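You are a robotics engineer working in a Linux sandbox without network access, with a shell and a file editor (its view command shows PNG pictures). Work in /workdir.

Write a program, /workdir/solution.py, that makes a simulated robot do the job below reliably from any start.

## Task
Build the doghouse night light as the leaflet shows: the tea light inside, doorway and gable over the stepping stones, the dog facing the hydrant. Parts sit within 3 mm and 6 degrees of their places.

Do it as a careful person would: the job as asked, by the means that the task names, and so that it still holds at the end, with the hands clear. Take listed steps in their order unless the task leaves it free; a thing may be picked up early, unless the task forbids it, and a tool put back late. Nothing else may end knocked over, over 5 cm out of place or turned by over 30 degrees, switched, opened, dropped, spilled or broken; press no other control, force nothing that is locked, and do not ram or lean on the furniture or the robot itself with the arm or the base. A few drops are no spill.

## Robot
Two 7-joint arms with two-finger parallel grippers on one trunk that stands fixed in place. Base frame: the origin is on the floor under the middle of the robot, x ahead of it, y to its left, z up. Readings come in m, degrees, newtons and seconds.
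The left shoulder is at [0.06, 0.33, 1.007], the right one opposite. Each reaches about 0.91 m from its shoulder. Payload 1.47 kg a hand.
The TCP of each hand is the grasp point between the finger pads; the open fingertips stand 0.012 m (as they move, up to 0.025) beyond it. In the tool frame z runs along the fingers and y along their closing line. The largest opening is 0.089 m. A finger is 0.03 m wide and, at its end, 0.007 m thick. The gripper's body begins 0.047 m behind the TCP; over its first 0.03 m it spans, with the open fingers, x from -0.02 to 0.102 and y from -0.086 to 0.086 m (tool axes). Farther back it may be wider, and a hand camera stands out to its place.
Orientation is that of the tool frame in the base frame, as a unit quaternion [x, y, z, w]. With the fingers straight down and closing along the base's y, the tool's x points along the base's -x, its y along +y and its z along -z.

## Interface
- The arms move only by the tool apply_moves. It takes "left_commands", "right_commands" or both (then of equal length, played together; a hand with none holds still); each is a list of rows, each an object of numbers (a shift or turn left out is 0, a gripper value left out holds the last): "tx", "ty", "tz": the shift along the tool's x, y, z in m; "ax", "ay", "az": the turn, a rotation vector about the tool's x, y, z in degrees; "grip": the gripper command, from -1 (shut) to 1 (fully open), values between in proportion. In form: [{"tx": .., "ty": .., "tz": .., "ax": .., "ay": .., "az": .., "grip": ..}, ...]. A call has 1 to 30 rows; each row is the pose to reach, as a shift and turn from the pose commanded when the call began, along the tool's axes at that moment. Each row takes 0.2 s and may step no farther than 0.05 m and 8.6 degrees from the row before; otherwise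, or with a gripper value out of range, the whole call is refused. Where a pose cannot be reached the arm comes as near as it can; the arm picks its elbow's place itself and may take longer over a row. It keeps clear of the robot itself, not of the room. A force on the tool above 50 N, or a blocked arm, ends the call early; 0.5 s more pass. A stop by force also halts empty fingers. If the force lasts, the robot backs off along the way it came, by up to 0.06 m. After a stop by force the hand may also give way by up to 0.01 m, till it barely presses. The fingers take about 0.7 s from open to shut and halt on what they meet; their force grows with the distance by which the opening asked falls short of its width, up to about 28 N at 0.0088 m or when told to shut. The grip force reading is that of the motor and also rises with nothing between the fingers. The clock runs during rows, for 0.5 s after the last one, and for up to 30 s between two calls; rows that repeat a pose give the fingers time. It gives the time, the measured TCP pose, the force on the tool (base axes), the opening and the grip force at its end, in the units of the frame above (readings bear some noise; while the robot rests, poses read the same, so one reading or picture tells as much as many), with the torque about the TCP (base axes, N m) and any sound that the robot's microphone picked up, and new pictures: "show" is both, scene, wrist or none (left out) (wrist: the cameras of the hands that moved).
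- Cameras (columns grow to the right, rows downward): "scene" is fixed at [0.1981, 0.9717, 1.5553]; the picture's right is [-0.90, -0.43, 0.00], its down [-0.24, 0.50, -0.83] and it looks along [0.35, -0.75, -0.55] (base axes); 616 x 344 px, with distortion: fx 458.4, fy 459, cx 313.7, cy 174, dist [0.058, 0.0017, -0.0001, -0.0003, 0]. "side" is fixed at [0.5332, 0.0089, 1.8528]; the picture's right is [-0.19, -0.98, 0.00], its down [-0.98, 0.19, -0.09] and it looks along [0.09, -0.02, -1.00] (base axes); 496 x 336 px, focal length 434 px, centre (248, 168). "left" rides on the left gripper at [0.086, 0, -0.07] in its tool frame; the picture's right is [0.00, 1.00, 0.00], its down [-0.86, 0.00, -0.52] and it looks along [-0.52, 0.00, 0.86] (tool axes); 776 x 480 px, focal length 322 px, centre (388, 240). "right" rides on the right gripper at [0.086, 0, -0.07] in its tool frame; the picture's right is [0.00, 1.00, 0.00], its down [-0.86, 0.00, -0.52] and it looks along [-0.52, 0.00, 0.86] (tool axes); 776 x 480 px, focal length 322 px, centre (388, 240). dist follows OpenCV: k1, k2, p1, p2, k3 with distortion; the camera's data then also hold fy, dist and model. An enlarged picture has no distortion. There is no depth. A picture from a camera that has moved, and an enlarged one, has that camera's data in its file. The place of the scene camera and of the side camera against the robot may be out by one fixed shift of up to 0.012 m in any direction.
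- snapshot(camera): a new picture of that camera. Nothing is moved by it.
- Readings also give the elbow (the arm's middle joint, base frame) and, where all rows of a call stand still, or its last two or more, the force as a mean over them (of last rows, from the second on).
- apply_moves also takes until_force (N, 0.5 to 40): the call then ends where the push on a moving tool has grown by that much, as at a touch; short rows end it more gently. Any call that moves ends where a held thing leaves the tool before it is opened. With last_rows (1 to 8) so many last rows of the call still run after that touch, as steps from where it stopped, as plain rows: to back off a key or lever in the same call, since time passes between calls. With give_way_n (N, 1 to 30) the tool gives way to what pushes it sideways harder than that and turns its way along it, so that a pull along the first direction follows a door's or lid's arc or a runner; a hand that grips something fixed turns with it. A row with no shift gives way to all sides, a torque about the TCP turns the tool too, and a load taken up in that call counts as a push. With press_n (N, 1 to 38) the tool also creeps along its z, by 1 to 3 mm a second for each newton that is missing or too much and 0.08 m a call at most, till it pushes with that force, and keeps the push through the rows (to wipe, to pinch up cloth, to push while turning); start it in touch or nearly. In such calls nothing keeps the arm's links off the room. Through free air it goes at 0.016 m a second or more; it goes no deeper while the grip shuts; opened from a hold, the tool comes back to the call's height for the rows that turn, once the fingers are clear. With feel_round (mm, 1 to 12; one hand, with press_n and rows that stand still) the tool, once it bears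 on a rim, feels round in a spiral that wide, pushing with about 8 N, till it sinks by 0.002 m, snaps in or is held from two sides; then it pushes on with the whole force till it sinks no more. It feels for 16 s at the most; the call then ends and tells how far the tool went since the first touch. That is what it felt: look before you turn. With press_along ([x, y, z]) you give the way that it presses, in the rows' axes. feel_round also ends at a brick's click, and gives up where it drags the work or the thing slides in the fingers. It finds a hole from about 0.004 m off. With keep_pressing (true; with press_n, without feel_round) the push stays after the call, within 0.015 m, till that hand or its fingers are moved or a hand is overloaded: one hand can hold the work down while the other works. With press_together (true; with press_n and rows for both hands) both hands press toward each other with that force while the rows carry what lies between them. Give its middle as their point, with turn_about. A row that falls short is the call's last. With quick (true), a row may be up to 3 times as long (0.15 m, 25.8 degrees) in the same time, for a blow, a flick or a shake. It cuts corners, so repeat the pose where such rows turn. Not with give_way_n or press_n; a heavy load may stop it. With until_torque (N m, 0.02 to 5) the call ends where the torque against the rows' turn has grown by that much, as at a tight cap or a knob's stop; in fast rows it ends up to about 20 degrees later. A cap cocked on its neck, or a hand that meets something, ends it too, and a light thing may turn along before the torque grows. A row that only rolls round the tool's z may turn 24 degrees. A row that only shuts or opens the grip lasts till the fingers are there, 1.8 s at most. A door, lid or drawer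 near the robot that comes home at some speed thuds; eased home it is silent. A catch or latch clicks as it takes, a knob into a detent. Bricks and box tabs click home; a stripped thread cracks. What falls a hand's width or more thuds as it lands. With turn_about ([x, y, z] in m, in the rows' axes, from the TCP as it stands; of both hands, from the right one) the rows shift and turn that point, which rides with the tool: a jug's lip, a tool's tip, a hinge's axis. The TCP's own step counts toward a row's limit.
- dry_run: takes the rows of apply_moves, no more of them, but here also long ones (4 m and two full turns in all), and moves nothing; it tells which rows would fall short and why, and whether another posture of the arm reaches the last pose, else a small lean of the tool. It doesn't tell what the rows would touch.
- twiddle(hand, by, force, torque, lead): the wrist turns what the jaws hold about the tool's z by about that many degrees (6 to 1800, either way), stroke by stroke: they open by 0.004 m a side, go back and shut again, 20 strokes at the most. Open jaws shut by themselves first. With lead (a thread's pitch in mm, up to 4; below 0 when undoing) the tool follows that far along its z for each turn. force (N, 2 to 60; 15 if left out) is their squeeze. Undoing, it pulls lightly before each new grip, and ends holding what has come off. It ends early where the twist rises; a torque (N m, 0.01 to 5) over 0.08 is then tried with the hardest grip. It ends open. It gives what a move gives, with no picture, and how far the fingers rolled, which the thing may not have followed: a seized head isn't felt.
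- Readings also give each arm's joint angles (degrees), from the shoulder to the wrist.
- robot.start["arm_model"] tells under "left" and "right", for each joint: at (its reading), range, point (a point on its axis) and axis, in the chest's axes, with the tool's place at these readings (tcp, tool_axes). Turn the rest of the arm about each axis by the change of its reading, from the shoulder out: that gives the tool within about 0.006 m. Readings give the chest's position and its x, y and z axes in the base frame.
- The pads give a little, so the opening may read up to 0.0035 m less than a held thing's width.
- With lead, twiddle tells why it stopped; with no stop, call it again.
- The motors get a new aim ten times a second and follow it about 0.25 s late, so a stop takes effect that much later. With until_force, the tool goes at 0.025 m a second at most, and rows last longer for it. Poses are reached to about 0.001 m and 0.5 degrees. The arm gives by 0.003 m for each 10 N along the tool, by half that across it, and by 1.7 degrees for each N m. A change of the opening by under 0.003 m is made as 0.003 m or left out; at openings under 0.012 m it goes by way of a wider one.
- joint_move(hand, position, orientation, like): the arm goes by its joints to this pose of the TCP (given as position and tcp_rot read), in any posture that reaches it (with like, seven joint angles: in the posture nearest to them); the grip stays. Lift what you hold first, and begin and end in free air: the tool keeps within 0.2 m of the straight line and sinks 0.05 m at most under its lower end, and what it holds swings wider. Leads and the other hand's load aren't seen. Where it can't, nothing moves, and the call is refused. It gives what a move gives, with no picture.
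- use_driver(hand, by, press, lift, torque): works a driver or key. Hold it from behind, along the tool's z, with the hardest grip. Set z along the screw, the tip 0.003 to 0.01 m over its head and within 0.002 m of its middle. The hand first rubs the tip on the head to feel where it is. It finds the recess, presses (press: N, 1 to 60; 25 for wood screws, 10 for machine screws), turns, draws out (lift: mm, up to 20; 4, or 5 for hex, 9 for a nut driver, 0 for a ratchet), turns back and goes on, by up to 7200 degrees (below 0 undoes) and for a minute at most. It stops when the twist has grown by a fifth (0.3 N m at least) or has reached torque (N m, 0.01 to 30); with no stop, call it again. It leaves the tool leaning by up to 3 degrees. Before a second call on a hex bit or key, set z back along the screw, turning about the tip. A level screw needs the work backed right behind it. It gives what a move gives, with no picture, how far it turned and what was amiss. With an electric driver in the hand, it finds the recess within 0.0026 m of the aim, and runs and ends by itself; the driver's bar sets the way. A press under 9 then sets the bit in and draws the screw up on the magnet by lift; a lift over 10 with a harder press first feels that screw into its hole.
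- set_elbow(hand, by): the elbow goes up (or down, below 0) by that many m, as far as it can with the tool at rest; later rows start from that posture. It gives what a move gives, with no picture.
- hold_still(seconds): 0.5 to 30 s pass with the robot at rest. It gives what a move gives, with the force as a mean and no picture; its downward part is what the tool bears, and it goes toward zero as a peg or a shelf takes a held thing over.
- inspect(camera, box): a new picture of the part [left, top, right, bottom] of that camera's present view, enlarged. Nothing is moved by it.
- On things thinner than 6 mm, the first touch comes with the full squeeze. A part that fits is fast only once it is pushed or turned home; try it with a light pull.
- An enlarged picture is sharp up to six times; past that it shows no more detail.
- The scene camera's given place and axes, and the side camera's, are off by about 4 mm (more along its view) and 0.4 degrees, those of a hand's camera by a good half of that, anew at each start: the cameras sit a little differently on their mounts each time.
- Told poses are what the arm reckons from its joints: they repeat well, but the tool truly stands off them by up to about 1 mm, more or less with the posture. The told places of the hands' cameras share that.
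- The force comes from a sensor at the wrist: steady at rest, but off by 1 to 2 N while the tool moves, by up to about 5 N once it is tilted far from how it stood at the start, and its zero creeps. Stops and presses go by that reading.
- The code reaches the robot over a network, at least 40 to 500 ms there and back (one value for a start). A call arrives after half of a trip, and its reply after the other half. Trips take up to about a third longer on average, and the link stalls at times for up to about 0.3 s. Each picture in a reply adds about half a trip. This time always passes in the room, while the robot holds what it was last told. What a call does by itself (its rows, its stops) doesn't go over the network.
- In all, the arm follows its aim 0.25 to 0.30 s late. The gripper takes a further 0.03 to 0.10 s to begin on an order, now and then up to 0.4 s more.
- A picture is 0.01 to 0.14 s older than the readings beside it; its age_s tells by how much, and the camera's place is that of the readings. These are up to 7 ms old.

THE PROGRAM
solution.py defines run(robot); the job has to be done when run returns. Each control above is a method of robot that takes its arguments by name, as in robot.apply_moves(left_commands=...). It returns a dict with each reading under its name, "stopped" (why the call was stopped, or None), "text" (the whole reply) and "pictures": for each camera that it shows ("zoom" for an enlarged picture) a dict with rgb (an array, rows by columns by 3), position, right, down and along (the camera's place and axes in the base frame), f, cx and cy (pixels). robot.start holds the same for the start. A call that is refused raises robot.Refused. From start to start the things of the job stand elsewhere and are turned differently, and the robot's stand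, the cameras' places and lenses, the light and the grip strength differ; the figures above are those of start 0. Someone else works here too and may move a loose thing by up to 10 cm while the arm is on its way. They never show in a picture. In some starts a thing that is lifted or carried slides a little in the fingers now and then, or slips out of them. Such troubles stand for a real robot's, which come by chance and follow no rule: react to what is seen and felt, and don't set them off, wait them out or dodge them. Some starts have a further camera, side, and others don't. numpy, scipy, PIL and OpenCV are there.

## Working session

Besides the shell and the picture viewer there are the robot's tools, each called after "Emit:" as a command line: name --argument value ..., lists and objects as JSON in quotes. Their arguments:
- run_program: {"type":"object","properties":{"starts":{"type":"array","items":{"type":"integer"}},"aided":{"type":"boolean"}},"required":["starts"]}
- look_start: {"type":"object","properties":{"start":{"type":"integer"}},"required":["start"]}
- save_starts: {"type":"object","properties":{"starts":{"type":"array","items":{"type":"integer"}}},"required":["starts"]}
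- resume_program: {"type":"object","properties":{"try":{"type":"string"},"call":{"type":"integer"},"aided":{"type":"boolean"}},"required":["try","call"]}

Start 0 reads:
time_s: 0.0
left_position: [0.4376, 0.1503, 0.9972]
left_tcp_rot: [0.0, 1.0, 0.0, 0.0]
left_ft_force: [0.0, 0.0, 0.0]
left_moment: [0.0, 0.0, 0.0]
left_grip_width: 0.0888
left_grip_force: 0.0
left_joint angles: [48.1, -11.7, -21.0, 123.5, -4.5, 67.5, -150.7]
left_elbow: [0.0661, 0.3511, 1.304]
right_position: [0.3876, -0.253, 1.0749]
right_tcp_rot: [0.001, 1.0, 0.0, 0.0]
right_ft_force: [0.0, 0.0, 0.0]
right_moment: [0.0, 0.0, 0.0]
right_grip_width: 0.0888
right_grip_force: 0.0
right_joint angles: [63.3, -36.6, -35.8, 124.4, -20.4, 86.9, -145.5]
right_elbow: [0.0241, -0.469, 1.2679]
chest position: [0.0, 0.0001, 1.007]
chest axes: [[1.0, -0.0002, 0.0], [0.0002, 1.0, 0.0], [0.0, 0.0, 1.0]]
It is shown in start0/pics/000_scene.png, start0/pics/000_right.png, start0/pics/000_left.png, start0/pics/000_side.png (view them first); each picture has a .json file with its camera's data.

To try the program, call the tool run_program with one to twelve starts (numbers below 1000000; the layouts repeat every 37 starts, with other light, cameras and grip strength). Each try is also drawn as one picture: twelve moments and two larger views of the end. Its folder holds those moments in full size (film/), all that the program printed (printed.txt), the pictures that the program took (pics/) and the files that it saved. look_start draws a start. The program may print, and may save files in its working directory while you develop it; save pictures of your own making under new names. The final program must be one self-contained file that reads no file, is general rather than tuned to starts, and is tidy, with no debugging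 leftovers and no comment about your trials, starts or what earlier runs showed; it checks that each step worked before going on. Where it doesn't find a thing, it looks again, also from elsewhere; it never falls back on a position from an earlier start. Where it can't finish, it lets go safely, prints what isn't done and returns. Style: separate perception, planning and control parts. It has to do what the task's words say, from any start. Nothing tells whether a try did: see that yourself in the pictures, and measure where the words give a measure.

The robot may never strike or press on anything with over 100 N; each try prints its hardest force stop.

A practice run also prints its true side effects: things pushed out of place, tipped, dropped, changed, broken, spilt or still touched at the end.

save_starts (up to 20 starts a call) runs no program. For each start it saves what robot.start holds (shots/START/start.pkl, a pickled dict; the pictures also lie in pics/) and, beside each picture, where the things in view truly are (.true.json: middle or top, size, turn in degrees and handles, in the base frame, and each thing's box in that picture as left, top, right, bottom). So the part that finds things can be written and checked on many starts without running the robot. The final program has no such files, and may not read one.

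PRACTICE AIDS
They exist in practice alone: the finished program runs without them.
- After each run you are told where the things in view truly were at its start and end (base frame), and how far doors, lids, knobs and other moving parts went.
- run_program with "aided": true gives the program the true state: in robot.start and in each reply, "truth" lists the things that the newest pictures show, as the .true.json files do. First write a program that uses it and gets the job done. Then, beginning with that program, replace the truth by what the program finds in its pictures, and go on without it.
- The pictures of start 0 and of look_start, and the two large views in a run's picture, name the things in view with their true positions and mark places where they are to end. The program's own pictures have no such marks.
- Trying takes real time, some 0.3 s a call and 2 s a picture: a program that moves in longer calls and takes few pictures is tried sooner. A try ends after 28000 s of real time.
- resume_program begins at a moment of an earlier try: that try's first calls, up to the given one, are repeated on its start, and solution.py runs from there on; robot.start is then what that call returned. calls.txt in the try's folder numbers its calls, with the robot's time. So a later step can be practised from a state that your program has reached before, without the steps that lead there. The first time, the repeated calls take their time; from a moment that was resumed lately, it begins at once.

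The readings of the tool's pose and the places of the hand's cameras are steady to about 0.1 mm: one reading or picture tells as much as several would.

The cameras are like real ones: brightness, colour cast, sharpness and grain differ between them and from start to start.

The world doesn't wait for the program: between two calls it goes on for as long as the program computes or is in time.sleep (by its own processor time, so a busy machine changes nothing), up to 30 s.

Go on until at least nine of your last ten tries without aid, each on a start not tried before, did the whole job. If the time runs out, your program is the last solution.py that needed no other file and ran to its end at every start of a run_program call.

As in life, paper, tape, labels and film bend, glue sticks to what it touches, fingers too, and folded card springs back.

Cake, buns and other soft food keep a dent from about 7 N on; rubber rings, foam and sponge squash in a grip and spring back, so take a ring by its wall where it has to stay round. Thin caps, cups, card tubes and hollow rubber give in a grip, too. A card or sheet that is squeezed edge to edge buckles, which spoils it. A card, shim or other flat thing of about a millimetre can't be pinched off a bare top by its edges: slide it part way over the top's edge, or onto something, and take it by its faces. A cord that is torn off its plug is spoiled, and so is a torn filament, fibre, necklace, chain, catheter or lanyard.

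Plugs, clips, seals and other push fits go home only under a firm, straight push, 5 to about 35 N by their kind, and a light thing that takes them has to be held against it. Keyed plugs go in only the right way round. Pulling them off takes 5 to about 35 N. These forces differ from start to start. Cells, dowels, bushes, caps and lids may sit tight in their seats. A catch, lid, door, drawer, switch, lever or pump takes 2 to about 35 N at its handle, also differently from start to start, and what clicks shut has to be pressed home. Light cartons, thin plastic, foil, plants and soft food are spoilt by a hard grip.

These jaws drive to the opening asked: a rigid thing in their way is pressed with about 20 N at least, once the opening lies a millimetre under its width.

```bash
cd /workdir && ls -laR . | head -50 && cat start0/pics/*.json | head -200; nproc; free -g; python3 -c "import cv2,scipy,numpy;print(cv2.__version__,scipy.__version__,numpy.__version__)"
```

```text
.:
total 16
drwxr-xr-x  4 agent agent 4096 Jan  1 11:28 .
drwxr-xr-x 22 root  root  4096 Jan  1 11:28 ..
drwxr-xr-x  2 agent agent 4096 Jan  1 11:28 pics
drwxr-xr-x  3 agent agent 4096 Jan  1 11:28 start0

./pics:
total 8
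drwxr-xr-x 2 agent agent 4096 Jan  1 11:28 .
drwxr-xr-x 4 agent agent 4096 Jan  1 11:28 ..

./start0:
total 12
drwxr-xr-x 3 agent agent 4096 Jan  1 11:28 .
drwxr-xr-x 4 agent agent 4096 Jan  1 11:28 ..
drwxr-xr-x 2 agent agent 4096 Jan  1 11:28 pics

./start0/pics:
total 1556
drwxr-xr-x 2 agent agent   4096 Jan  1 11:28 .
drwxr-xr-x 3 agent agent   4096 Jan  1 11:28 ..
-rw-r--r-- 1 agent agent    197 Jan  1  1970 000_left.json
-rw-r--r-- 1 agent agent 457069 Jan  1  1970 000_left.png
-rw-r--r-- 1 agent agent    197 Jan  1  1970 000_right.json
-rw-r--r-- 1 agent agent 526176 Jan  1  1970 000_right.png
-rw-r--r-- 1 agent agent    276 Jan  1  1970 000_scene.json
-rw-r--r-- 1 agent agent 325731 Jan  1  1970 000_scene.png
-rw-r--r-- 1 agent agent    198 Jan  1  1970 000_side.json
-rw-r--r-- 1 agent agent 253062 Jan  1  1970 000_side.png
{"position": [0.3524, 0.1504, 1.0675], "right": [-0.0009, 1.0, -0.0006], "down": [0.8556, 0.0011, 0.5177], "along": [0.5177, -0.0001, -0.8556], "f": 322.1, "cx": 388.0, "cy": 240.0, "age_s": 0.113}{"position": [0.3019, -0.2522, 1.1454], "right": [0.0008, 1.0, -0.001], "down": [0.8552, -0.0002, 0.5182], "along": [0.5183, -0.0013, -0.8552], "f": 322.1, "cx": 388.0, "cy": 240.0, "age_s": 0.134}{"position": [0.1981, 0.9717, 1.5553], "right": [-0.9045, -0.4265, 0.0], "down": [-0.2364, 0.5014, -0.8323], "along": [0.355, -0.7528, -0.5543], "f": 458.4, "cx": 313.7, "cy": 174.0, "fy": 459.0, "dist": [0.058, 0.0017, -0.0001, -0.0003, 0], "model": "radial", "age_s": 0.123}{"position": [0.5332, 0.0089, 1.8528], "right": [-0.1925, -0.9813, 0.0], "down": [-0.9775, 0.1917, -0.088], "along": [0.0864, -0.0169, -0.9961], "f": 434.3, "cx": 248.0, "cy": 168.0, "age_s": 0.099}2
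               total        used        free      shared  buff/cache   available
Mem:               3           0           3           0           0           3
Swap:              0           0           0
4.12.0 1.16.1 2.3.5
```

View /workdir/start0/pics/000_scene.png

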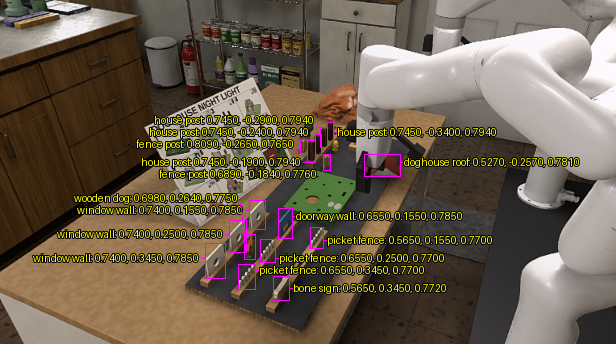

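View /workdir/start0/pics/000_right.png

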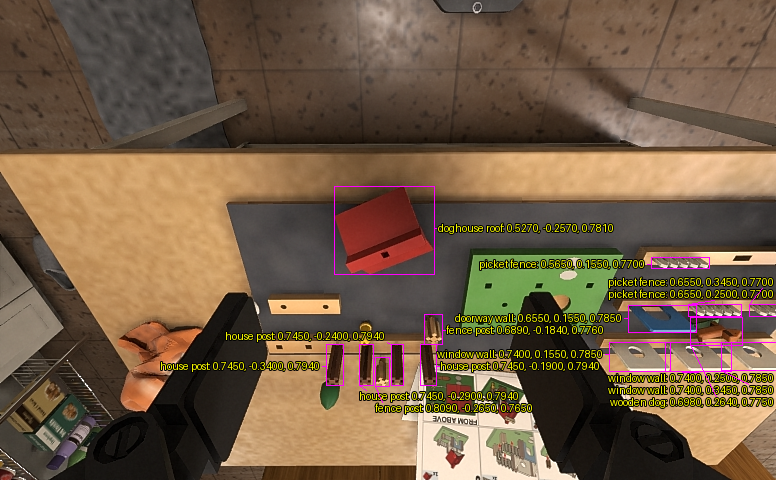

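View /workdir/start0/pics/000_left.png

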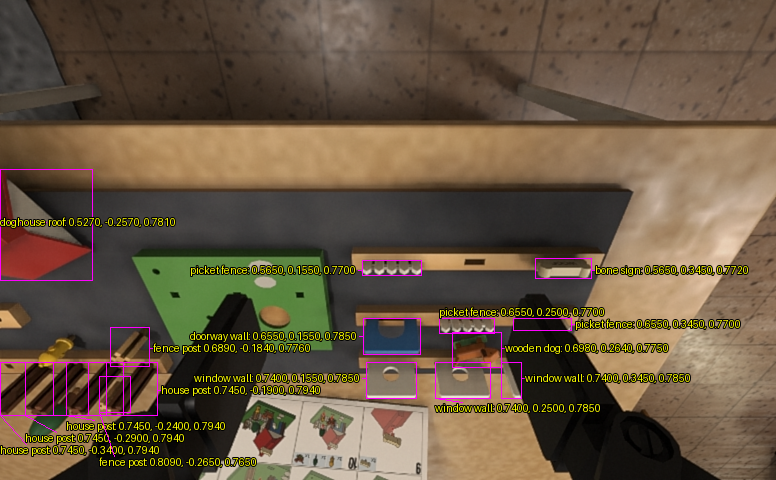

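View /workdir/start0/pics/000_side.png

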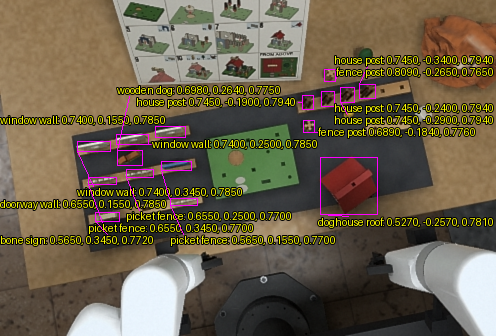

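Emit:
save_starts --starts '[0,1,2,3,4,5,6,7,8,9,10,11,12,13,14,15,16,17,18,19]'

```text
shots/0: start.pkl, pics/000_scene.true.json, pics/000_right.true.json, pics/000_left.true.json, pics/000_side.true.json
shots/1: start.pkl, pics/000_scene.true.json, pics/000_right.true.json, pics/000_left.true.json, pics/000_side.true.json
shots/2: start.pkl, pics/000_scene.true.json, pics/000_right.true.json, pics/000_left.true.json, pics/000_side.true.json
shots/3: start.pkl, pics/000_scene.true.json, pics/000_right.true.json, pics/000_left.true.json, pics/000_side.true.json
shots/4: start.pkl, pics/000_scene.true.json, pics/000_right.true.json, pics/000_left.true.json, pics/000_side.true.json
shots/5: start.pkl, pics/000_scene.true.json, pics/000_right.true.json, pics/000_left.true.json, pics/000_side.true.json
shots/6: start.pkl, pics/000_scene.true.json, pics/000_right.true.json, pics/000_left.true.json, pics/000_side.true.json
shots/7: start.pkl, pics/000_scene.true.json, pics/000_right.true.json, pics/000_left.true.json, pics/000_side.true.json
shots/8: start.pkl, pics/000_scene.true.json, pics/000_right.true.json, pics/000_left.true.json, pics/000_side.true.json
shots/9: start.pkl, pics/000_scene.true.json, pics/000_right.true.json, pics/000_left.true.json, pics/000_side.true.json
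shots/10: start.pkl, pics/000_scene.true.json, pics/000_right.true.json, pics/000_left.true.json, pics/000_side.true.json
shots/11: start.pkl, pics/000_scene.true.json, pics/000_right.true.json, pics/000_left.true.json, pics/000_side.true.json
shots/12: start.pkl, pics/000_scene.true.json, pics/000_right.true.json, pics/000_left.true.json, pics/000_side.true.json
shots/13: start.pkl, pics/000_scene.true.json, pics/000_right.true.json, pics/000_left.true.json, pics/000_side.true.json
shots/14: start.pkl, pics/000_scene.true.json, pics/000_right.true.json, pics/000_left.true.json, pics/000_side.true.json
shots/15: start.pkl, pics/000_scene.true.json, pics/000_right.true.json, pics/000_left.true.json, pics/000_side.true.json
shots/16: start.pkl, pics/000_scene.true.json, pics/000_right.true.json, pics/000_left.true.json, pics/000_side.true.json
shots/17: start.pkl, pics/000_scene.true.json, pics/000_right.true.json, pics/000_left.true.json, pics/000_side.true.json
shots/18: start.pkl, pics/000_scene.true.json, pics/000_right.true.json, pics/000_left.true.json, pics/000_side.true.json
shots/19: start.pkl, pics/000_scene.true.json, pics/000_right.true.json, pics/000_left.true.json, pics/000_side.true.json
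```

Emit:
look_start --start 1

```text
time_s: 0.0
left_position: [0.3235, 0.6315, 1.1016]
left_tcp_rot: [-0.001, 1.0, 0.0, 0.0]
left_ft_force: [0.0, 0.0, 0.0]
left_moment: [0.0, 0.0, 0.0]
left_grip_width: 0.0889
left_grip_force: 0.0
left_joint angles: [-57.0, -14.9, 6.9, 110.2, 1.8, 84.6, 129.6]
left_elbow: [0.0521, 0.3059, 1.3039]
right_position: [0.4291, -0.1724, 1.0497]
right_tcp_rot: [0.0, 1.0, 0.001, 0.001]
right_ft_force: [0.0, 0.0, 0.0]
right_moment: [0.0, 0.0, 0.0]
right_grip_width: 0.0889
right_grip_force: 0.1
right_joint angles: [84.3, -26.2, -50.0, 118.3, -20.1, 79.7, -138.9]
right_elbow: [0.0902, -0.432, 1.285]
chest position: [-0.0001, 0.0001, 1.007]
chest axes: [[1.0, -0.0002, 0.0], [0.0002, 1.0, 0.0], [0.0, 0.0, 1.0]]
pictures: runs/002_start1/pics/000_scene.png, runs/002_start1/pics/000_right.png, runs/002_start1/pics/000_left.png, runs/002_start1/pics/000_side.png
```

```bash
cd /workdir && ls shots/0/pics && cat shots/0/pics/000_side.true.json; python3 -c "
import pickle
s=pickle.load(open('shots/0/start.pkl','rb'))
for k,v in s.items():
    if k=='pictures':
        for c,p in v.items(): print(c,{a:(b.shape if a=='rgb' else b) for a,b in p.items()})
    else: print(k,':',v)
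"
```

```text
000_left.json
000_left.png
000_left.true.json
000_right.json
000_right.png
000_right.true.json
000_scene.json
000_scene.png
000_scene.true.json
000_side.json
000_side.png
000_side.true.json
{"time_s": 0.0, "things": [{"name": "house post", "centre": [0.745, -0.19, 0.794], "size": [0.018, 0.018, 0.08], "yaw": -90.0, "tilt": 0, "foot_top_z": [0.754, 0.834], "box": [302, 95, 313, 109]}, {"name": "house post", "centre": [0.745, -0.24, 0.794], "size": [0.018, 0.018, 0.08], "yaw": -90.0, "tilt": 0, "foot_top_z": [0.754, 0.834], "box": [321, 91, 334, 106]}, {"name": "house post", "centre": [0.745, -0.29, 0.794], "size": [0.018, 0.018, 0.08], "yaw": -90.0, "tilt": 0, "foot_top_z": [0.754, 0.834], "box": [340, 87, 354, 102]}, {"name": "house post", "centre": [0.745, -0.34, 0.794], "size": [0.018, 0.018, 0.08], "yaw": -90.0, "tilt": 0, "foot_top_z": [0.754, 0.834], "box": [359, 84, 375, 98]}, {"name": "fence post", "centre": [0.809, -0.265, 0.765], "size": [0.018, 0.018, 0.05], "yaw": 64.0, "tilt": 0, "foot_top_z": [0.74, 0.79], "box": [324, 69, 335, 81]}, {"name": "fence post", "centre": [0.689, -0.184, 0.776], "size": [0.018, 0.018, 0.05], "yaw": -137.0, "tilt": 0, "foot_top_z": [0.751, 0.801], "box": [303, 120, 314, 132]}, {"name": "window wall", "centre": [0.74, 0.155, 0.785], "size": [0.065, 0.005, 0.065], "yaw": -90.0, "tilt": 0, "foot_top_z": [0.753, 0.818], "box": [155, 126, 185, 137]}, {"name": "window wall", "centre": [0.74, 0.25, 0.785], "size": [0.065, 0.005, 0.065], "yaw": -90.0, "tilt": 0, "foot_top_z": [0.753, 0.818], "box": [116, 134, 148, 144]}, {"name": "window wall", "centre": [0.74, 0.345, 0.785], "size": [0.065, 0.005, 0.065], "yaw": -90.0, "tilt": 0, "foot_top_z": [0.753, 0.818], "box": [77, 141, 110, 151]}, {"name": "doorway wall", "centre": [0.655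, 0.155, 0.785], "size": [0.065, 0.005, 0.065], "yaw": -90.0, "tilt": 0, "foot_top_z": [0.753, 0.818], "box": [161, 161, 191, 170]}, {"name": "picket fence", "centre": [0.655, 0.25, 0.77], "size": [0.065, 0.005, 0.034], "yaw": -90.0, "tilt": 0, "foot_top_z": [0.753, 0.787], "box": [126, 169, 153, 177]}, {"name": "picket fence", "centre": [0.655, 0.345, 0.77], "size": [0.065, 0.005, 0.034], "yaw": -90.0, "tilt": 0, "foot_top_z": [0.753, 0.787], "box": [88, 177, 116, 184]}, {"name": "picket fence", "centre": [0.565, 0.155, 0.77], "size": [0.065, 0.005, 0.034], "yaw": -90.0, "tilt": 0, "foot_top_z": [0.753, 0.787], "box": [170, 198, 197, 205]}, {"name": "wooden dog", "centre": [0.698, 0.264, 0.775], "size": [0.059, 0.014, 0.049], "yaw": 110.0, "tilt": 0, "foot_top_z": [0.751, 0.8], "box": [117, 150, 142, 165]}, {"name": "bone sign", "centre": [0.565, 0.345, 0.772], "size": [0.055, 0.012, 0.032], "yaw": -90.0, "tilt": 0, "foot_top_z": [0.756, 0.788], "box": [95, 212, 119, 221]}, {"name": "doghouse roof", "centre": [0.527, -0.257, 0.781], "size": [0.108, 0.104, 0.06], "yaw": -155.0, "tilt": 0, "foot_top_z": [0.751, 0.811], "box": [320, 157, 377, 214]}]}stopped : None
text : time_s: 0.0
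left_position: [0.4376, 0.1503, 0.9972]
left_tcp_rot: [0.0, 1.0, 0.0, 0.0]
left_ft_force: [0.0, 0.0, 0.0]
left_moment: [0.0, 0.0, 0.0]
left_grip_width: 0.0888
left_grip_force: 0.0
left_joint angles: [48.1, -11.7, -21.0, 123.5, -4.5, 67.5, -150.7]
left_elbow: [0.0661, 0.3511, 1.304]
right_position: [0.3876, -0.253, 1.0749]
right_tcp_rot: [0.001, 1.0, 0.0, 0.0]
right_ft_force: [0.0, 0.0, 0.0]
right_moment: [0.0, 0.0, 0.0]
right_grip_width: 0.0888
right_grip_force: 0.0
right_joint angles: [63.3, -36.6, -35.8, 124.4, -20.4, 86.9, -145.5]
right_elbow: [0.0241, -0.469, 1.2679]
chest position: [0.0, 0.0001, 1.007]
chest axes: [[1.0, -0.0002, 0.0], [0.0002, 1.0, 0.0], [0.0, 0.0, 1.0]]
time_s : 0.0
left_position : [0.4376, 0.1503, 0.9972]
left_tcp_rot : [0.0, 1.0, 0.0, 0.0]
left_ft_force : [0.0, 0.0, 0.0]
left_moment : [0.0, 0.0, 0.0]
left_grip_width : 0.0888
left_grip_force : 0.0
left_joint angles : [48.1, -11.7, -21.0, 123.5, -4.5, 67.5, -150.7]
left_elbow : [0.0661, 0.3511, 1.304]
right_position : [0.3876, -0.253, 1.0749]
right_tcp_rot : [0.001, 1.0, 0.0, 0.0]
right_ft_force : [0.0, 0.0, 0.0]
right_moment : [0.0, 0.0, 0.0]
right_grip_width : 0.0888
right_grip_force : 0.0
right_joint angles : [63.3, -36.6, -35.8, 124.4, -20.4, 86.9, -145.5]
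right_elbow : [0.0241, -0.469, 1.2679]
chest position : [0.0, 0.0001, 1.007]
chest axes : [[1.0, -0.0002, 0.0], [0.0002, 1.0, 0.0], [0.0, 0.0, 1.0]]
scene {'position': array([0.1981, 0.9717, 1.5553]), 'right': array([-0.9045, -0.4265,  0.    ]), 'down': array([-0.2364,  0.5014, -0.8323]), 'along': array([ 0.355 , -0.7528, -0.5543]), 'f': 458.4, 'cx': 313.7, 'cy': 174.0, 'fy': 459.0, 'dist': array([ 0.058 ,  0.0017, -0.0001, -0.0003,  0.    ]), 'model': 'radial', 'age_s': 0.123, 'rgb': (344, 616, 3)}
right {'position': array([ 0.3019, -0.2522,  1.1454]), 'right': array([ 8.e-04,  1.e+00, -1.e-03]), 'down': array([ 8.552e-01, -2.000e-04,  5.182e-01]), 'along': array([ 0.5183, -0.0013, -0.8552]), 'f': 322.1, 'cx': 388.0, 'cy': 240.0, 'age_s': 0.134, 'rgb': (480, 776, 3)}
left {'position': array([0.3524, 0.1504, 1.0675]), 'right': array([-9.e-04,  1.e+00, -6.e-04]), 'down': array([0.8556, 0.0011, 0.5177]), 'along': array([ 5.177e-01, -1.000e-04, -8.556e-01]), 'f': 322.1, 'cx': 388.0, 'cy': 240.0, 'age_s': 0.113, 'rgb': (480, 776, 3)}
side {'position': array([0.5332, 0.0089, 1.8528]), 'right': array([-0.1925, -0.9813,  0.    ]), 'down': array([-0.9775,  0.1917, -0.088 ]), 'along': array([ 0.0864, -0.0169, -0.9961]), 'f': 434.3, 'cx': 248.0, 'cy': 168.0, 'age_s': 0.099, 'rgb': (336, 496, 3)}
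arm_model : {'left': {'at': [48.09, -11.69, -20.99, 123.49, -4.52, 67.53, -150.71], 'range': [[-175.0, 175.0], [-116.0, 118.0], [-175.0, 175.0], [-3.0, 181.0], [-175.0, 175.0], [-95.0, 178.0], [-175.0, 175.0]], 'point': [[0.06, 0.33, 0.0], [0.06, 0.33, 0.0], [0.0204, 0.3742, 0.2869], [0.0664, 0.351, 0.2969], [0.3713, 0.1874, 0.2372], [0.3713, 0.1874, 0.2372], [0.4376, 0.1503, 0.1401]], 'axis': [[0.0, 0.0, -1.0], [0.7443, 0.6679, 0.0], [0.1353, -0.1507, -0.9793], [0.4606, 0.8847, -0.0726], [-0.8062, 0.4511, 0.3827], [0.4884, 0.8726, 0.0002], [0.0004, -0.0005, 1.0]], 'slides': [False, False, False, False, False, False, False], 'tcp': [0.4376, 0.1504, -0.0097], 'tool_axes': [[-1.0, -0.0009, 0.0004], [-0.0009, 1.0, 0.0005], [-0.0004, 0.0005, -1.0]]}, 'right': {'at': [63.33, -36.6, -35.78, 124.41, -20.43, 86.86, -145.51], 'range': [[-175.0, 175.0], [-116.0, 118.0], [-175.0, 175.0], [-3.0, 181.0], [-175.0, 175.0], [-95.0, 178.0], [-175.0, 175.0]], 'point': [[0.06, -0.33, 0.0], [0.06, -0.33, 0.0], [-0.0184, -0.4861, 0.2352], [0.0244, -0.4693, 0.2606], [0.325, -0.296, 0.3145], [0.325, -0.296, 0.3145], [0.3877, -0.253, 0.2175]], 'axis': [[0.0, 0.0, 1.0], [-0.8936, 0.4488, 0.0], [-0.2676, -0.5328, 0.8028], [-0.5143, 0.7836, 0.3486], [0.8235, 0.5648, -0.0545], [-0.5656, 0.8247, 0.0001], [0.0002, 0.0002, -1.0]], 'slides': [False, False, False, False, False, False, False], 'tcp': [0.3877, -0.253, 0.0677], 'tool_axes': [[-1.0, 0.0009, -0.0002], [0.0009, 1.0, 0.0002], [0.0002, 0.0002, -1.0]]}}
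```

View /workdir/runs/002_start1/pics/000_scene.png

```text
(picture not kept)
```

View /workdir/runs/002_start1/pics/000_side.png

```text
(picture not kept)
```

Emit:
save_starts --starts '[20,21,22,23,24,25,26,27,28,29,30,31,32,33,34,35,36]'

```text
shots/20: start.pkl, pics/000_scene.true.json, pics/000_right.true.json, pics/000_left.true.json, pics/000_side.true.json
shots/21: start.pkl, pics/000_scene.true.json, pics/000_right.true.json, pics/000_left.true.json, pics/000_side.true.json
shots/22: start.pkl, pics/000_scene.true.json, pics/000_right.true.json, pics/000_left.true.json, pics/000_side.true.json
shots/23: start.pkl, pics/000_scene.true.json, pics/000_right.true.json, pics/000_left.true.json, pics/000_side.true.json
shots/24: start.pkl, pics/000_scene.true.json, pics/000_right.true.json, pics/000_left.true.json, pics/000_side.true.json
shots/25: start.pkl, pics/000_scene.true.json, pics/000_right.true.json, pics/000_left.true.json, pics/000_side.true.json
shots/26: start.pkl, pics/000_scene.true.json, pics/000_right.true.json, pics/000_left.true.json, pics/000_side.true.json
shots/27: start.pkl, pics/000_scene.true.json, pics/000_right.true.json, pics/000_left.true.json, pics/000_side.true.json
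shots/28: start.pkl, pics/000_scene.true.json, pics/000_right.true.json, pics/000_left.true.json, pics/000_side.true.json
shots/29: start.pkl, pics/000_scene.true.json, pics/000_right.true.json, pics/000_left.true.json, pics/000_side.true.json
shots/30: start.pkl, pics/000_scene.true.json, pics/000_right.true.json, pics/000_left.true.json, pics/000_side.true.json
shots/31: start.pkl, pics/000_scene.true.json, pics/000_right.true.json, pics/000_left.true.json, pics/000_side.true.json
shots/32: start.pkl, pics/000_scene.true.json, pics/000_right.true.json, pics/000_left.true.json, pics/000_side.true.json
shots/33: start.pkl, pics/000_scene.true.json, pics/000_right.true.json, pics/000_left.true.json, pics/000_side.true.json
shots/34: start.pkl, pics/000_scene.true.json, pics/000_right.true.json, pics/000_left.true.json, pics/000_side.true.json
shots/35: start.pkl, pics/000_scene.true.json, pics/000_right.true.json, pics/000_left.true.json, pics/000_side.true.json
shots/36: start.pkl, pics/000_scene.true.json, pics/000_right.true.json, pics/000_left.true.json, pics/000_side.true.json
```

```bash
cd /workdir && python3 -c "
import json,glob,pickle
for s in range(20):
    th={}
    for f in glob.glob(f'shots/{s}/pics/*.true.json'):
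        for t in json.load(open(f))['things']:
            th[(t['name'],tuple(t['centre']))]=t
    st=pickle.load(open(f'shots/{s}/start.pkl','rb'))
    print('---',s,list(st['pictures']),st['chest position'],st['left_position'],st['right_position'])
    print('; '.join(f\"{k[0]} {k[1]} {t['yaw']:.0f}\"+(' T' if t['tilt'] else '') for k,t in sorted(th.items()) if k[0] not in('window wall','picket fence','house post','bone sign')))
"
```

```text
--- 0 ['scene', 'right', 'left', 'side'] [0.0, 0.0001, 1.007] [0.4376, 0.1503, 0.9972] [0.3876, -0.253, 1.0749]
doghouse roof (0.527, -0.257, 0.781) -155; doorway wall (0.655, 0.155, 0.785) -90; fence post (0.689, -0.184, 0.776) -137; fence post (0.809, -0.265, 0.765) 64; wooden dog (0.698, 0.264, 0.775) 110
--- 1 ['scene', 'right', 'left', 'side'] [-0.0001, 0.0001, 1.007] [0.3235, 0.6315, 1.1016] [0.4291, -0.1724, 1.0497]
doghouse roof (0.641, -0.149, 0.781) -29; doorway wall (0.655, 0.255, 0.785) -90; fence post (0.619, -0.26, 0.776) -147; fence post (0.807, -0.35, 0.765) 12; wooden dog (0.491, 0.151, 0.775) -46
--- 2 ['scene', 'right', 'left', 'side'] [0.0, 0.0001, 1.007] [0.4752, 0.2669, 0.9948] [0.4489, -0.1127, 0.9934]
doghouse roof (0.791, -0.333, 0.772) -62 T; doorway wall (0.605, 0.205, 0.785) -90; fence post (0.729, -0.01, 0.776) -109; fence post (0.732, -0.102, 0.776) -139; wooden dog (0.697, 0.115, 0.775) -106
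--- 3 ['scene', 'right', 'left', 'side'] [0.0001, -0.0001, 1.007] [0.3878, 0.056, 1.0805] [0.5219, -0.3725, 1.0237]
doghouse roof (0.506, -0.286, 0.781) 76; doorway wall (0.605, 0.155, 0.785) -90; fence post (0.671, -0.497, 0.765) -147; fence post (0.743, -0.438, 0.765) 142; wooden dog (0.718, 0.42, 0.764) -155
--- 4 ['scene', 'right', 'left', 'side'] [-0.0, 0.0002, 1.007] [0.5223, 0.219, 0.9934] [0.3453, -0.6108, 1.0795]
doghouse roof (0.592, -0.235, 0.781) 18; doorway wall (0.605, 0.155, 0.785) -90; fence post (0.563, -0.403, 0.776) -164; fence post (0.715, -0.139, 0.776) 112; wooden dog (0.56, 0.221, 0.775) -100
--- 5 ['scene', 'right', 'left', 'side'] [0.0, -0.0, 1.0071] [0.4839, 0.6236, 1.0337] [0.541, -0.3365, 1.0076]
doghouse roof (0.466, -0.303, 0.781) 97; doorway wall (0.605, 0.105, 0.785) -90; fence post (0.542, -0.392, 0.776) 124; fence post (0.79, -0.322, 0.765) -57; wooden dog (0.439, -0.09, 0.775) -42
--- 6 ['scene', 'right', 'left', 'side'] [0.0, 0.0, 1.007] [0.3776, 0.1044, 1.069] [0.4267, -0.1799, 1.0765]
doghouse roof (0.555, -0.185, 0.781) -90; doorway wall (0.605, 0.205, 0.785) -90; fence post (0.467, -0.291, 0.776) -150; fence post (0.529, -0.377, 0.776) 34; wooden dog (0.771, 0.438, 0.764) -162
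--- 7 ['scene', 'right', 'left', 'side'] [-0.0001, 0.0001, 1.0069] [0.5189, 0.0962, 0.9995] [0.4002, -0.2324, 1.0691]
doghouse roof (0.579, -0.259, 0.781) 8; doorway wall (0.655, 0.155, 0.785) -90; fence post (0.718, -0.5, 0.765) -36; fence post (0.818, -0.374, 0.765) 87; wooden dog (0.517, 0.164, 0.775) -45
--- 8 ['scene', 'right', 'left', 'side'] [-0.0001, -0.0001, 1.0069] [0.4507, 0.1072, 1.0477] [0.404, -0.2258, 1.0864]
doghouse roof (0.482, -0.248, 0.781) 167; doorway wall (0.605, 0.155, 0.785) -90; fence post (0.555, -0.439, 0.776) -63; fence post (0.73, -0.414, 0.776) 21; wooden dog (0.746, 0.255, 0.764) -150
--- 9 ['scene', 'right', 'left', 'side'] [-0.0, 0.0001, 1.0069] [0.402, 0.2293, 1.1016] [0.4224, -0.1891, 1.051]
doghouse roof (0.51, -0.145, 0.781) -105; doorway wall (0.605, 0.255, 0.785) -90; fence post (0.547, -0.356, 0.776) -92; fence post (0.601, -0.197, 0.776) -52; wooden dog (0.608, 0.54, 0.764) 128
--- 10 ['scene', 'right', 'left', 'side'] [0.0001, 0.0, 1.007] [0.4444, 0.1294, 1.0318] [0.4949, -0.293, 1.0143]
doghouse roof (0.573, -0.19, 0.781) -122; doorway wall (0.605, 0.205, 0.785) -90; fence post (0.716, -0.447, 0.765) 68; fence post (0.79, -0.315, 0.765) 167; wooden dog (0.707, 0.472, 0.764) -21
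--- 11 ['scene', 'right', 'left', 'side'] [0.0, -0.0, 1.0071] [0.4777, 0.2272, 1.0019] [0.446, -0.6729, 1.0419]
doghouse roof (0.477, -0.151, 0.781) -85; doorway wall (0.605, 0.255, 0.785) -90; fence post (0.486, -0.36, 0.776) 82; fence post (0.558, -0.253, 0.776) -75; wooden dog (0.775, 0.334, 0.764) 111
--- 12 ['scene', 'right', 'left', 'side'] [0.0, 0.0001, 1.0069] [0.434, 0.1597, 1.0348] [0.4429, -0.2265, 0.9976]
doghouse roof (0.607, -0.309, 0.781) 103; doorway wall (0.605, 0.105, 0.785) -90; fence post (0.547, -0.495, 0.776) -101; fence post (0.591, -0.211, 0.776) -103; wooden dog (0.759, 0.314, 0.764) -133
--- 13 ['scene', 'right', 'left', 'side'] [-0.0, -0.0001, 1.0071] [0.4132, 0.2085, 1.0387] [0.4381, -0.149, 1.0018]
doghouse roof (0.468, -0.155, 0.781) -108; doorway wall (0.605, 0.255, 0.785) -90; fence post (0.758, -0.265, 0.765) -46; fence post (0.767, -0.375, 0.765) -34; wooden dog (0.511, 0.543, 0.764) 57
--- 14 ['scene', 'right', 'left', 'side'] [0.0001, 0.0, 1.0069] [0.4003, 0.2323, 1.0873] [0.4787, -0.632, 1.0231]
doghouse roof (0.469, -0.202, 0.781) -167; doorway wall (0.605, 0.255, 0.785) -90; fence post (0.579, -0.145, 0.776) 11; fence post (0.695, 0.03, 0.776) -30; wooden dog (0.423, 0.396, 0.764) 20
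--- 15 ['scene', 'right', 'left', 'side'] [-0.0, 0.0001, 1.007] [0.4554, 0.0825, 1.0363] [0.4468, -0.3043, 1.0215]
doghouse roof (0.633, -0.316, 0.781) 8; doorway wall (0.655, 0.105, 0.785) -90; fence post (0.816, -0.306, 0.765) -124; fence post (0.846, -0.107, 0.749) 83 T; wooden dog (0.833, 0.228, 0.764) -142
--- 16 ['scene', 'right', 'left', 'side'] [-0.0001, -0.0002, 1.0071] [0.3436, 0.6127, 1.0942] [0.4844, -0.2243, 1.0032]
doghouse roof (0.568, -0.181, 0.781) -151; doorway wall (0.655, 0.255, 0.785) -90; fence post (0.613, -0.327, 0.776) -117; fence post (0.872, -0.255, 0.749) 140 T; wooden dog (0.692, 0.297, 0.775) -54
--- 17 ['scene', 'right', 'left', 'side'] [0.0001, -0.0002, 1.007] [0.4327, 0.1635, 1.0486] [0.413, -0.2086, 1.0413]
doghouse roof (0.487, -0.205, 0.781) -102; doorway wall (0.605, 0.205, 0.785) -90; fence post (0.58, -0.201, 0.776) -103; fence post (0.76, -0.316, 0.765) -113; wooden dog (0.79, 0.288, 0.764) -98
--- 18 ['scene', 'right', 'left', 'side'] [-0.0002, -0.0002, 1.007] [0.4664, 0.6479, 1.0157] [0.3279, -0.6279, 1.0862]
doghouse roof (0.571, -0.209, 0.781) 175; doorway wall (0.655, 0.155, 0.785) -90; fence post (0.551, -0.396, 0.776) -174; fence post (0.793, -0.459, 0.765) 10; wooden dog (0.49, 0.237, 0.775) -133
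--- 19 ['scene', 'right', 'left', 'side'] [0.0, 0.0, 1.0071] [0.4569, 0.6601, 1.0742] [0.5432, -0.2734, 1.0071]
doghouse roof (0.572, -0.489, 0.778) -120 T; doorway wall (0.655, 0.155, 0.785) -90; fence post (0.537, -0.303, 0.776) 176; fence post (0.692, -0.221, 0.776) 57; wooden dog (0.493, 0.17, 0.775) 119
```

```bash
cd /workdir && python3 -c "
import json,glob,pickle
names=set()
for s in range(37):
    th={}
    for f in glob.glob(f'shots/{s}/pics/*.true.json'):
        for t in json.load(open(f))['things']:
            th[(t['name'],tuple(t['centre']))]=t; names.add(t['name'])
    st=pickle.load(open(f'shots/{s}/start.pkl','rb'))
    if s>=20:
      print('---',s,list(st['pictures']))
      print('; '.join(f\"{k[0]} {k[1]} {t['yaw']:.0f}\"+(f' T{t[\"tilt\"]}' if t['tilt'] else '') for k,t in sorted(th.items()) if k[0] not in('window wall','picket fence','house post','bone sign')))
    else:
      for k,t in th.items():
        if t['tilt']: print(s,t)
print(names)
"
mkdir -p tmp
python3 -c "
import pickle,cv2,numpy as np
for g in range(4):
    ims=[]
    for s in range(g*9,min(37,g*9+9)):
        st=pickle.load(open(f'shots/{s}/start.pkl','rb'))
        im=st['pictures']['side']['rgb'][:,:,::-1].copy()
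        cv2.putText(im,str(s),(5,20),0,0.7,(0,255,255),2)
        ims.append(im)
    cv2.imwrite(f'tmp/side{g}.png',np.vstack([np.hstack(ims[i*3:i*3+3]) for i in range(3)]))
"
```

```text
2 {'name': 'doghouse roof', 'centre': [0.791, -0.333, 0.772], 'size': [0.108, 0.104, 0.06], 'yaw': -62.0, 'tilt': 2, 'foot_top_z': [0.739, 0.805], 'box': [0, 350, 42, 399]}
15 {'name': 'fence post', 'centre': [0.846, -0.107, 0.749], 'size': [0.018, 0.018, 0.05], 'yaw': 83.0, 'tilt': 90, 'foot_top_z': [0.74, 0.758], 'box': [270, 360, 285, 385]}
16 {'name': 'fence post', 'centre': [0.872, -0.255, 0.749], 'size': [0.018, 0.018, 0.05], 'yaw': 140.0, 'tilt': 90, 'foot_top_z': [0.74, 0.758]}
19 {'name': 'doghouse roof', 'centre': [0.572, -0.489, 0.778], 'size': [0.108, 0.104, 0.06], 'yaw': -120.0, 'tilt': 12, 'foot_top_z': [0.733, 0.822]}
--- 20 ['scene', 'right', 'left', 'side']
doghouse roof (0.783, -0.317, 0.772) -172 T3; doorway wall (0.605, 0.205, 0.785) -90; fence post (0.698, -0.042, 0.776) -154; fence post (0.727, -0.449, 0.765) 61; wooden dog (0.417, 0.279, 0.764) 158
--- 21 ['scene', 'right', 'left', 'side']
doghouse roof (0.597, -0.076, 0.781) -18; doorway wall (0.605, 0.305, 0.785) -90; fence post (0.484, -0.253, 0.776) 78; fence post (0.504, -0.144, 0.776) -147; wooden dog (0.447, 0.473, 0.775) 124
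--- 22 ['scene', 'right', 'left', 'side']
doghouse roof (0.56, -0.164, 0.781) 19; doorway wall (0.605, 0.205, 0.785) -90; fence post (0.56, -0.332, 0.776) 179; fence post (0.775, -0.351, 0.765) 165; wooden dog (0.457, 0.257, 0.775) 64
--- 23 ['scene', 'right', 'left', 'side']
doghouse roof (0.465, -0.186, 0.781) 105; doorway wall (0.605, 0.205, 0.785) -90; fence post (0.601, -0.191, 0.776) 16; fence post (0.779, -0.275, 0.765) -174; wooden dog (0.75, 0.174, 0.764) 167
--- 24 ['scene', 'right', 'left', 'side']
doghouse roof (0.488, -0.308, 0.781) -38; doorway wall (0.605, 0.105, 0.785) -90; fence post (0.632, -0.516, 0.776) -13; fence post (0.749, -0.264, 0.765) 15; wooden dog (0.458, -0.035, 0.775) -89
--- 25 ['scene', 'right', 'left', 'side']
doghouse roof (0.5, -0.316, 0.781) 28; doorway wall (0.605, 0.255, 0.785) -90; fence post (0.758, -0.037, 0.765) 73; fence post (0.786, -0.186, 0.765) 102; wooden dog (0.544, 0.568, 0.747) 155 T90
--- 26 ['scene', 'right', 'left', 'side']
doghouse roof (0.528, -0.168, 0.781) 101; doorway wall (0.605, 0.205, 0.785) -90; fence post (0.494, -0.314, 0.776) -127; fence post (0.79, -0.37, 0.765) -40; wooden dog (0.449, 0.066, 0.775) 12
--- 27 ['scene', 'right', 'left', 'side']
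doghouse roof (0.629, -0.234, 0.781) -78; doorway wall (0.655, 0.155, 0.785) -90; fence post (0.574, -0.407, 0.776) 80; fence post (0.582, -0.321, 0.776) 90; wooden dog (0.741, 0.403, 0.775) 2
--- 28 ['scene', 'right', 'left', 'side']
doghouse roof (0.514, -0.208, 0.781) 81; doorway wall (0.605, 0.205, 0.785) -90; fence post (0.771, -0.144, 0.749) -95 T90; fence post (0.775, -0.06, 0.765) -173; wooden dog (0.76, 0.196, 0.764) 46
--- 29 ['scene', 'right', 'left', 'side']
doghouse roof (0.524, -0.24, 0.781) -156; doorway wall (0.655, 0.155, 0.785) -90; fence post (0.525, -0.432, 0.776) -4; fence post (0.689, -0.451, 0.776) 9; wooden dog (0.49, 0.011, 0.775) -7
--- 30 ['scene', 'right', 'left', 'side']
doghouse roof (0.582, -0.106, 0.781) -13; doorway wall (0.605, 0.305, 0.785) -90; fence post (0.507, -0.267, 0.776) -15; fence post (0.762, -0.128, 0.765) -13; wooden dog (0.756, 0.486, 0.767) -167 T40
--- 31 ['scene', 'right', 'left', 'side']
doghouse roof (0.555, -0.145, 0.781) 77; doorway wall (0.655, 0.255, 0.785) -90; fence post (0.519, -0.256, 0.776) 145; fence post (0.624, -0.347, 0.776) 60; wooden dog (0.589, 0.395, 0.777) -177 T10
--- 32 ['scene', 'right', 'left', 'side']
doghouse roof (0.468, -0.202, 0.781) 105; doorway wall (0.605, 0.205, 0.785) -90; fence post (0.535, -0.409, 0.776) -34; fence post (0.784, -0.414, 0.765) -157; wooden dog (0.65, 0.488, 0.764) 130
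--- 33 ['scene', 'right', 'left', 'side']
doghouse roof (0.497, -0.22, 0.781) -154; doorway wall (0.605, 0.155, 0.785) -90; fence post (0.566, -0.401, 0.776) 122; fence post (0.594, -0.251, 0.776) -179; wooden dog (0.42, 0.142, 0.764) -13
--- 34 ['scene', 'right', 'left', 'side']
doghouse roof (0.513, -0.194, 0.781) -115; doorway wall (0.605, 0.205, 0.785) -90; fence post (0.559, -0.323, 0.776) -34; fence post (0.771, -0.407, 0.765) -166; wooden dog (0.448, 0.229, 0.775) 75
--- 35 ['scene', 'right', 'left', 'side']
doghouse roof (0.485, -0.188, 0.781) -147; doorway wall (0.605, 0.205, 0.785) -90; fence post (0.651, -0.202, 0.776) -21; fence post (0.783, -0.381, 0.765) 63; wooden dog (0.789, 0.365, 0.764) 146
--- 36 ['scene', 'right', 'left', 'side']
doghouse roof (0.514, -0.11, 0.781) 100; doorway wall (0.605, 0.305, 0.785) -90; fence post (0.495, -0.266, 0.776) 77; fence post (0.77, -0.055, 0.765) 108; wooden dog (0.547, 0.355, 0.775) 87
{'fence post', 'picket fence', 'window wall', 'house post', 'wooden dog', 'doghouse roof', 'doorway wall', 'bone sign'}
```

View /workdir/tmp/side0.png

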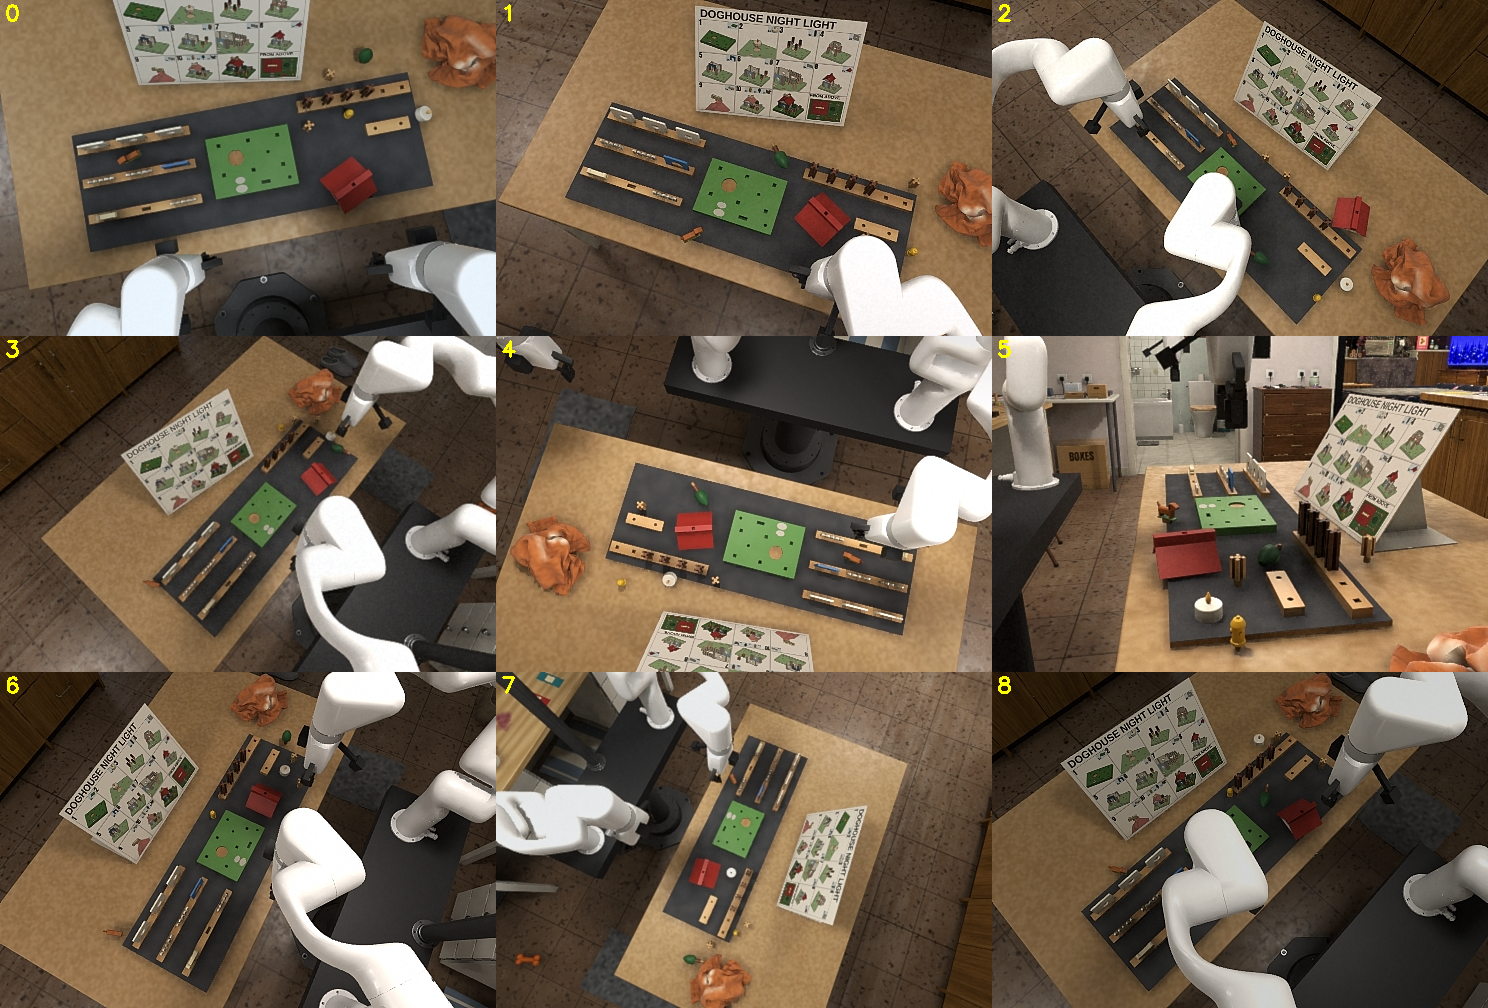

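```bash
cd /workdir && cat > lib0.py <<'EOF'
import numpy as np, cv2, pickle
from scipy.spatial.transform import Rotation as Rot
DOWN = Rot.from_quat([0,1,0,0])
def down(yaw=0., pitch=0.):
    return Rot.from_euler('z',yaw,degrees=True)*Rot.from_euler('y',pitch,degrees=True)*DOWN
class Arm:
    def __init__(s, robot, side):
        s.r=robot; s.side=side; s.last=robot.start
        s.p=np.array(robot.start[side+'_position']); s.R=Rot.from_quat(robot.start[side+'_tcp_rot'])
    def go(s,p,R=None,step=0.04,astep=8,**kw):
        p=np.array(p,float); R=s.R if R is None else R
        while True:
            d=s.R.inv().apply(p-s.p); a=(s.R.inv()*R).as_rotvec(degrees=True)
            n=max(1,int(np.ceil(max(np.linalg.norm(d)/step,np.linalg.norm(a)/astep))))
            m=min(n,30)
            rows=[dict(tx=d[0]*k/n,ty=d[1]*k/n,tz=d[2]*k/n,ax=a[0]*k/n,ay=a[1]*k/n,az=a[2]*k/n) for k in range(1,m+1)]
            res=s.r.apply_moves(**{s.side+'_commands':rows},**kw)
            s.p=s.p+s.R.apply(d*m/n); s.R=s.R*Rot.from_rotvec(a*m/n,degrees=True)
            s.last=res
            if m==n or res['stopped']: break
        err=np.array(res[s.side+'_position'])-s.p
        print('go',np.round(p,4),'err',np.round(err,4),res['stopped'],res['time_s'])
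        return res
    def grip(s,g):
        s.last=s.r.apply_moves(**{s.side+'_commands':[dict(grip=g)]}); return s.last
def save(name,pic):
    cv2.imwrite(name+'.png',pic['rgb'][:,:,::-1]); pickle.dump(pic,open(name+'.pkl','wb'))
EOF
cat lib0.py > solution.py; cat >> solution.py <<'EOF'
def run(robot):
    print(robot.start.get('truth'))
    L=Arm(robot,'left')
    res=L.go([0.66,0.12,0.98],down(0,-25))
    print(res['text'])
    r=robot.snapshot(camera='left'); print(r['text']); print(r.keys())
    save('a0',r['pictures']['left'])
    r=robot.inspect(camera='left',box=[200,60,600,360]); print(r['text']); print({k:v for k,v in r['pictures']['zoom'].items() if k!='rgb'}, r['pictures']['zoom']['rgb'].shape)
    save('a1',r['pictures']['zoom'])
    r=robot.inspect(camera='left',box=[300,100,430,180]); print(r['text']); print({k:v for k,v in r['pictures']['zoom'].items() if k!='rgb'}, r['pictures']['zoom']['rgb'].shape)
    save('a2',r['pictures']['zoom'])
EOF
```

```text
(no output)
```

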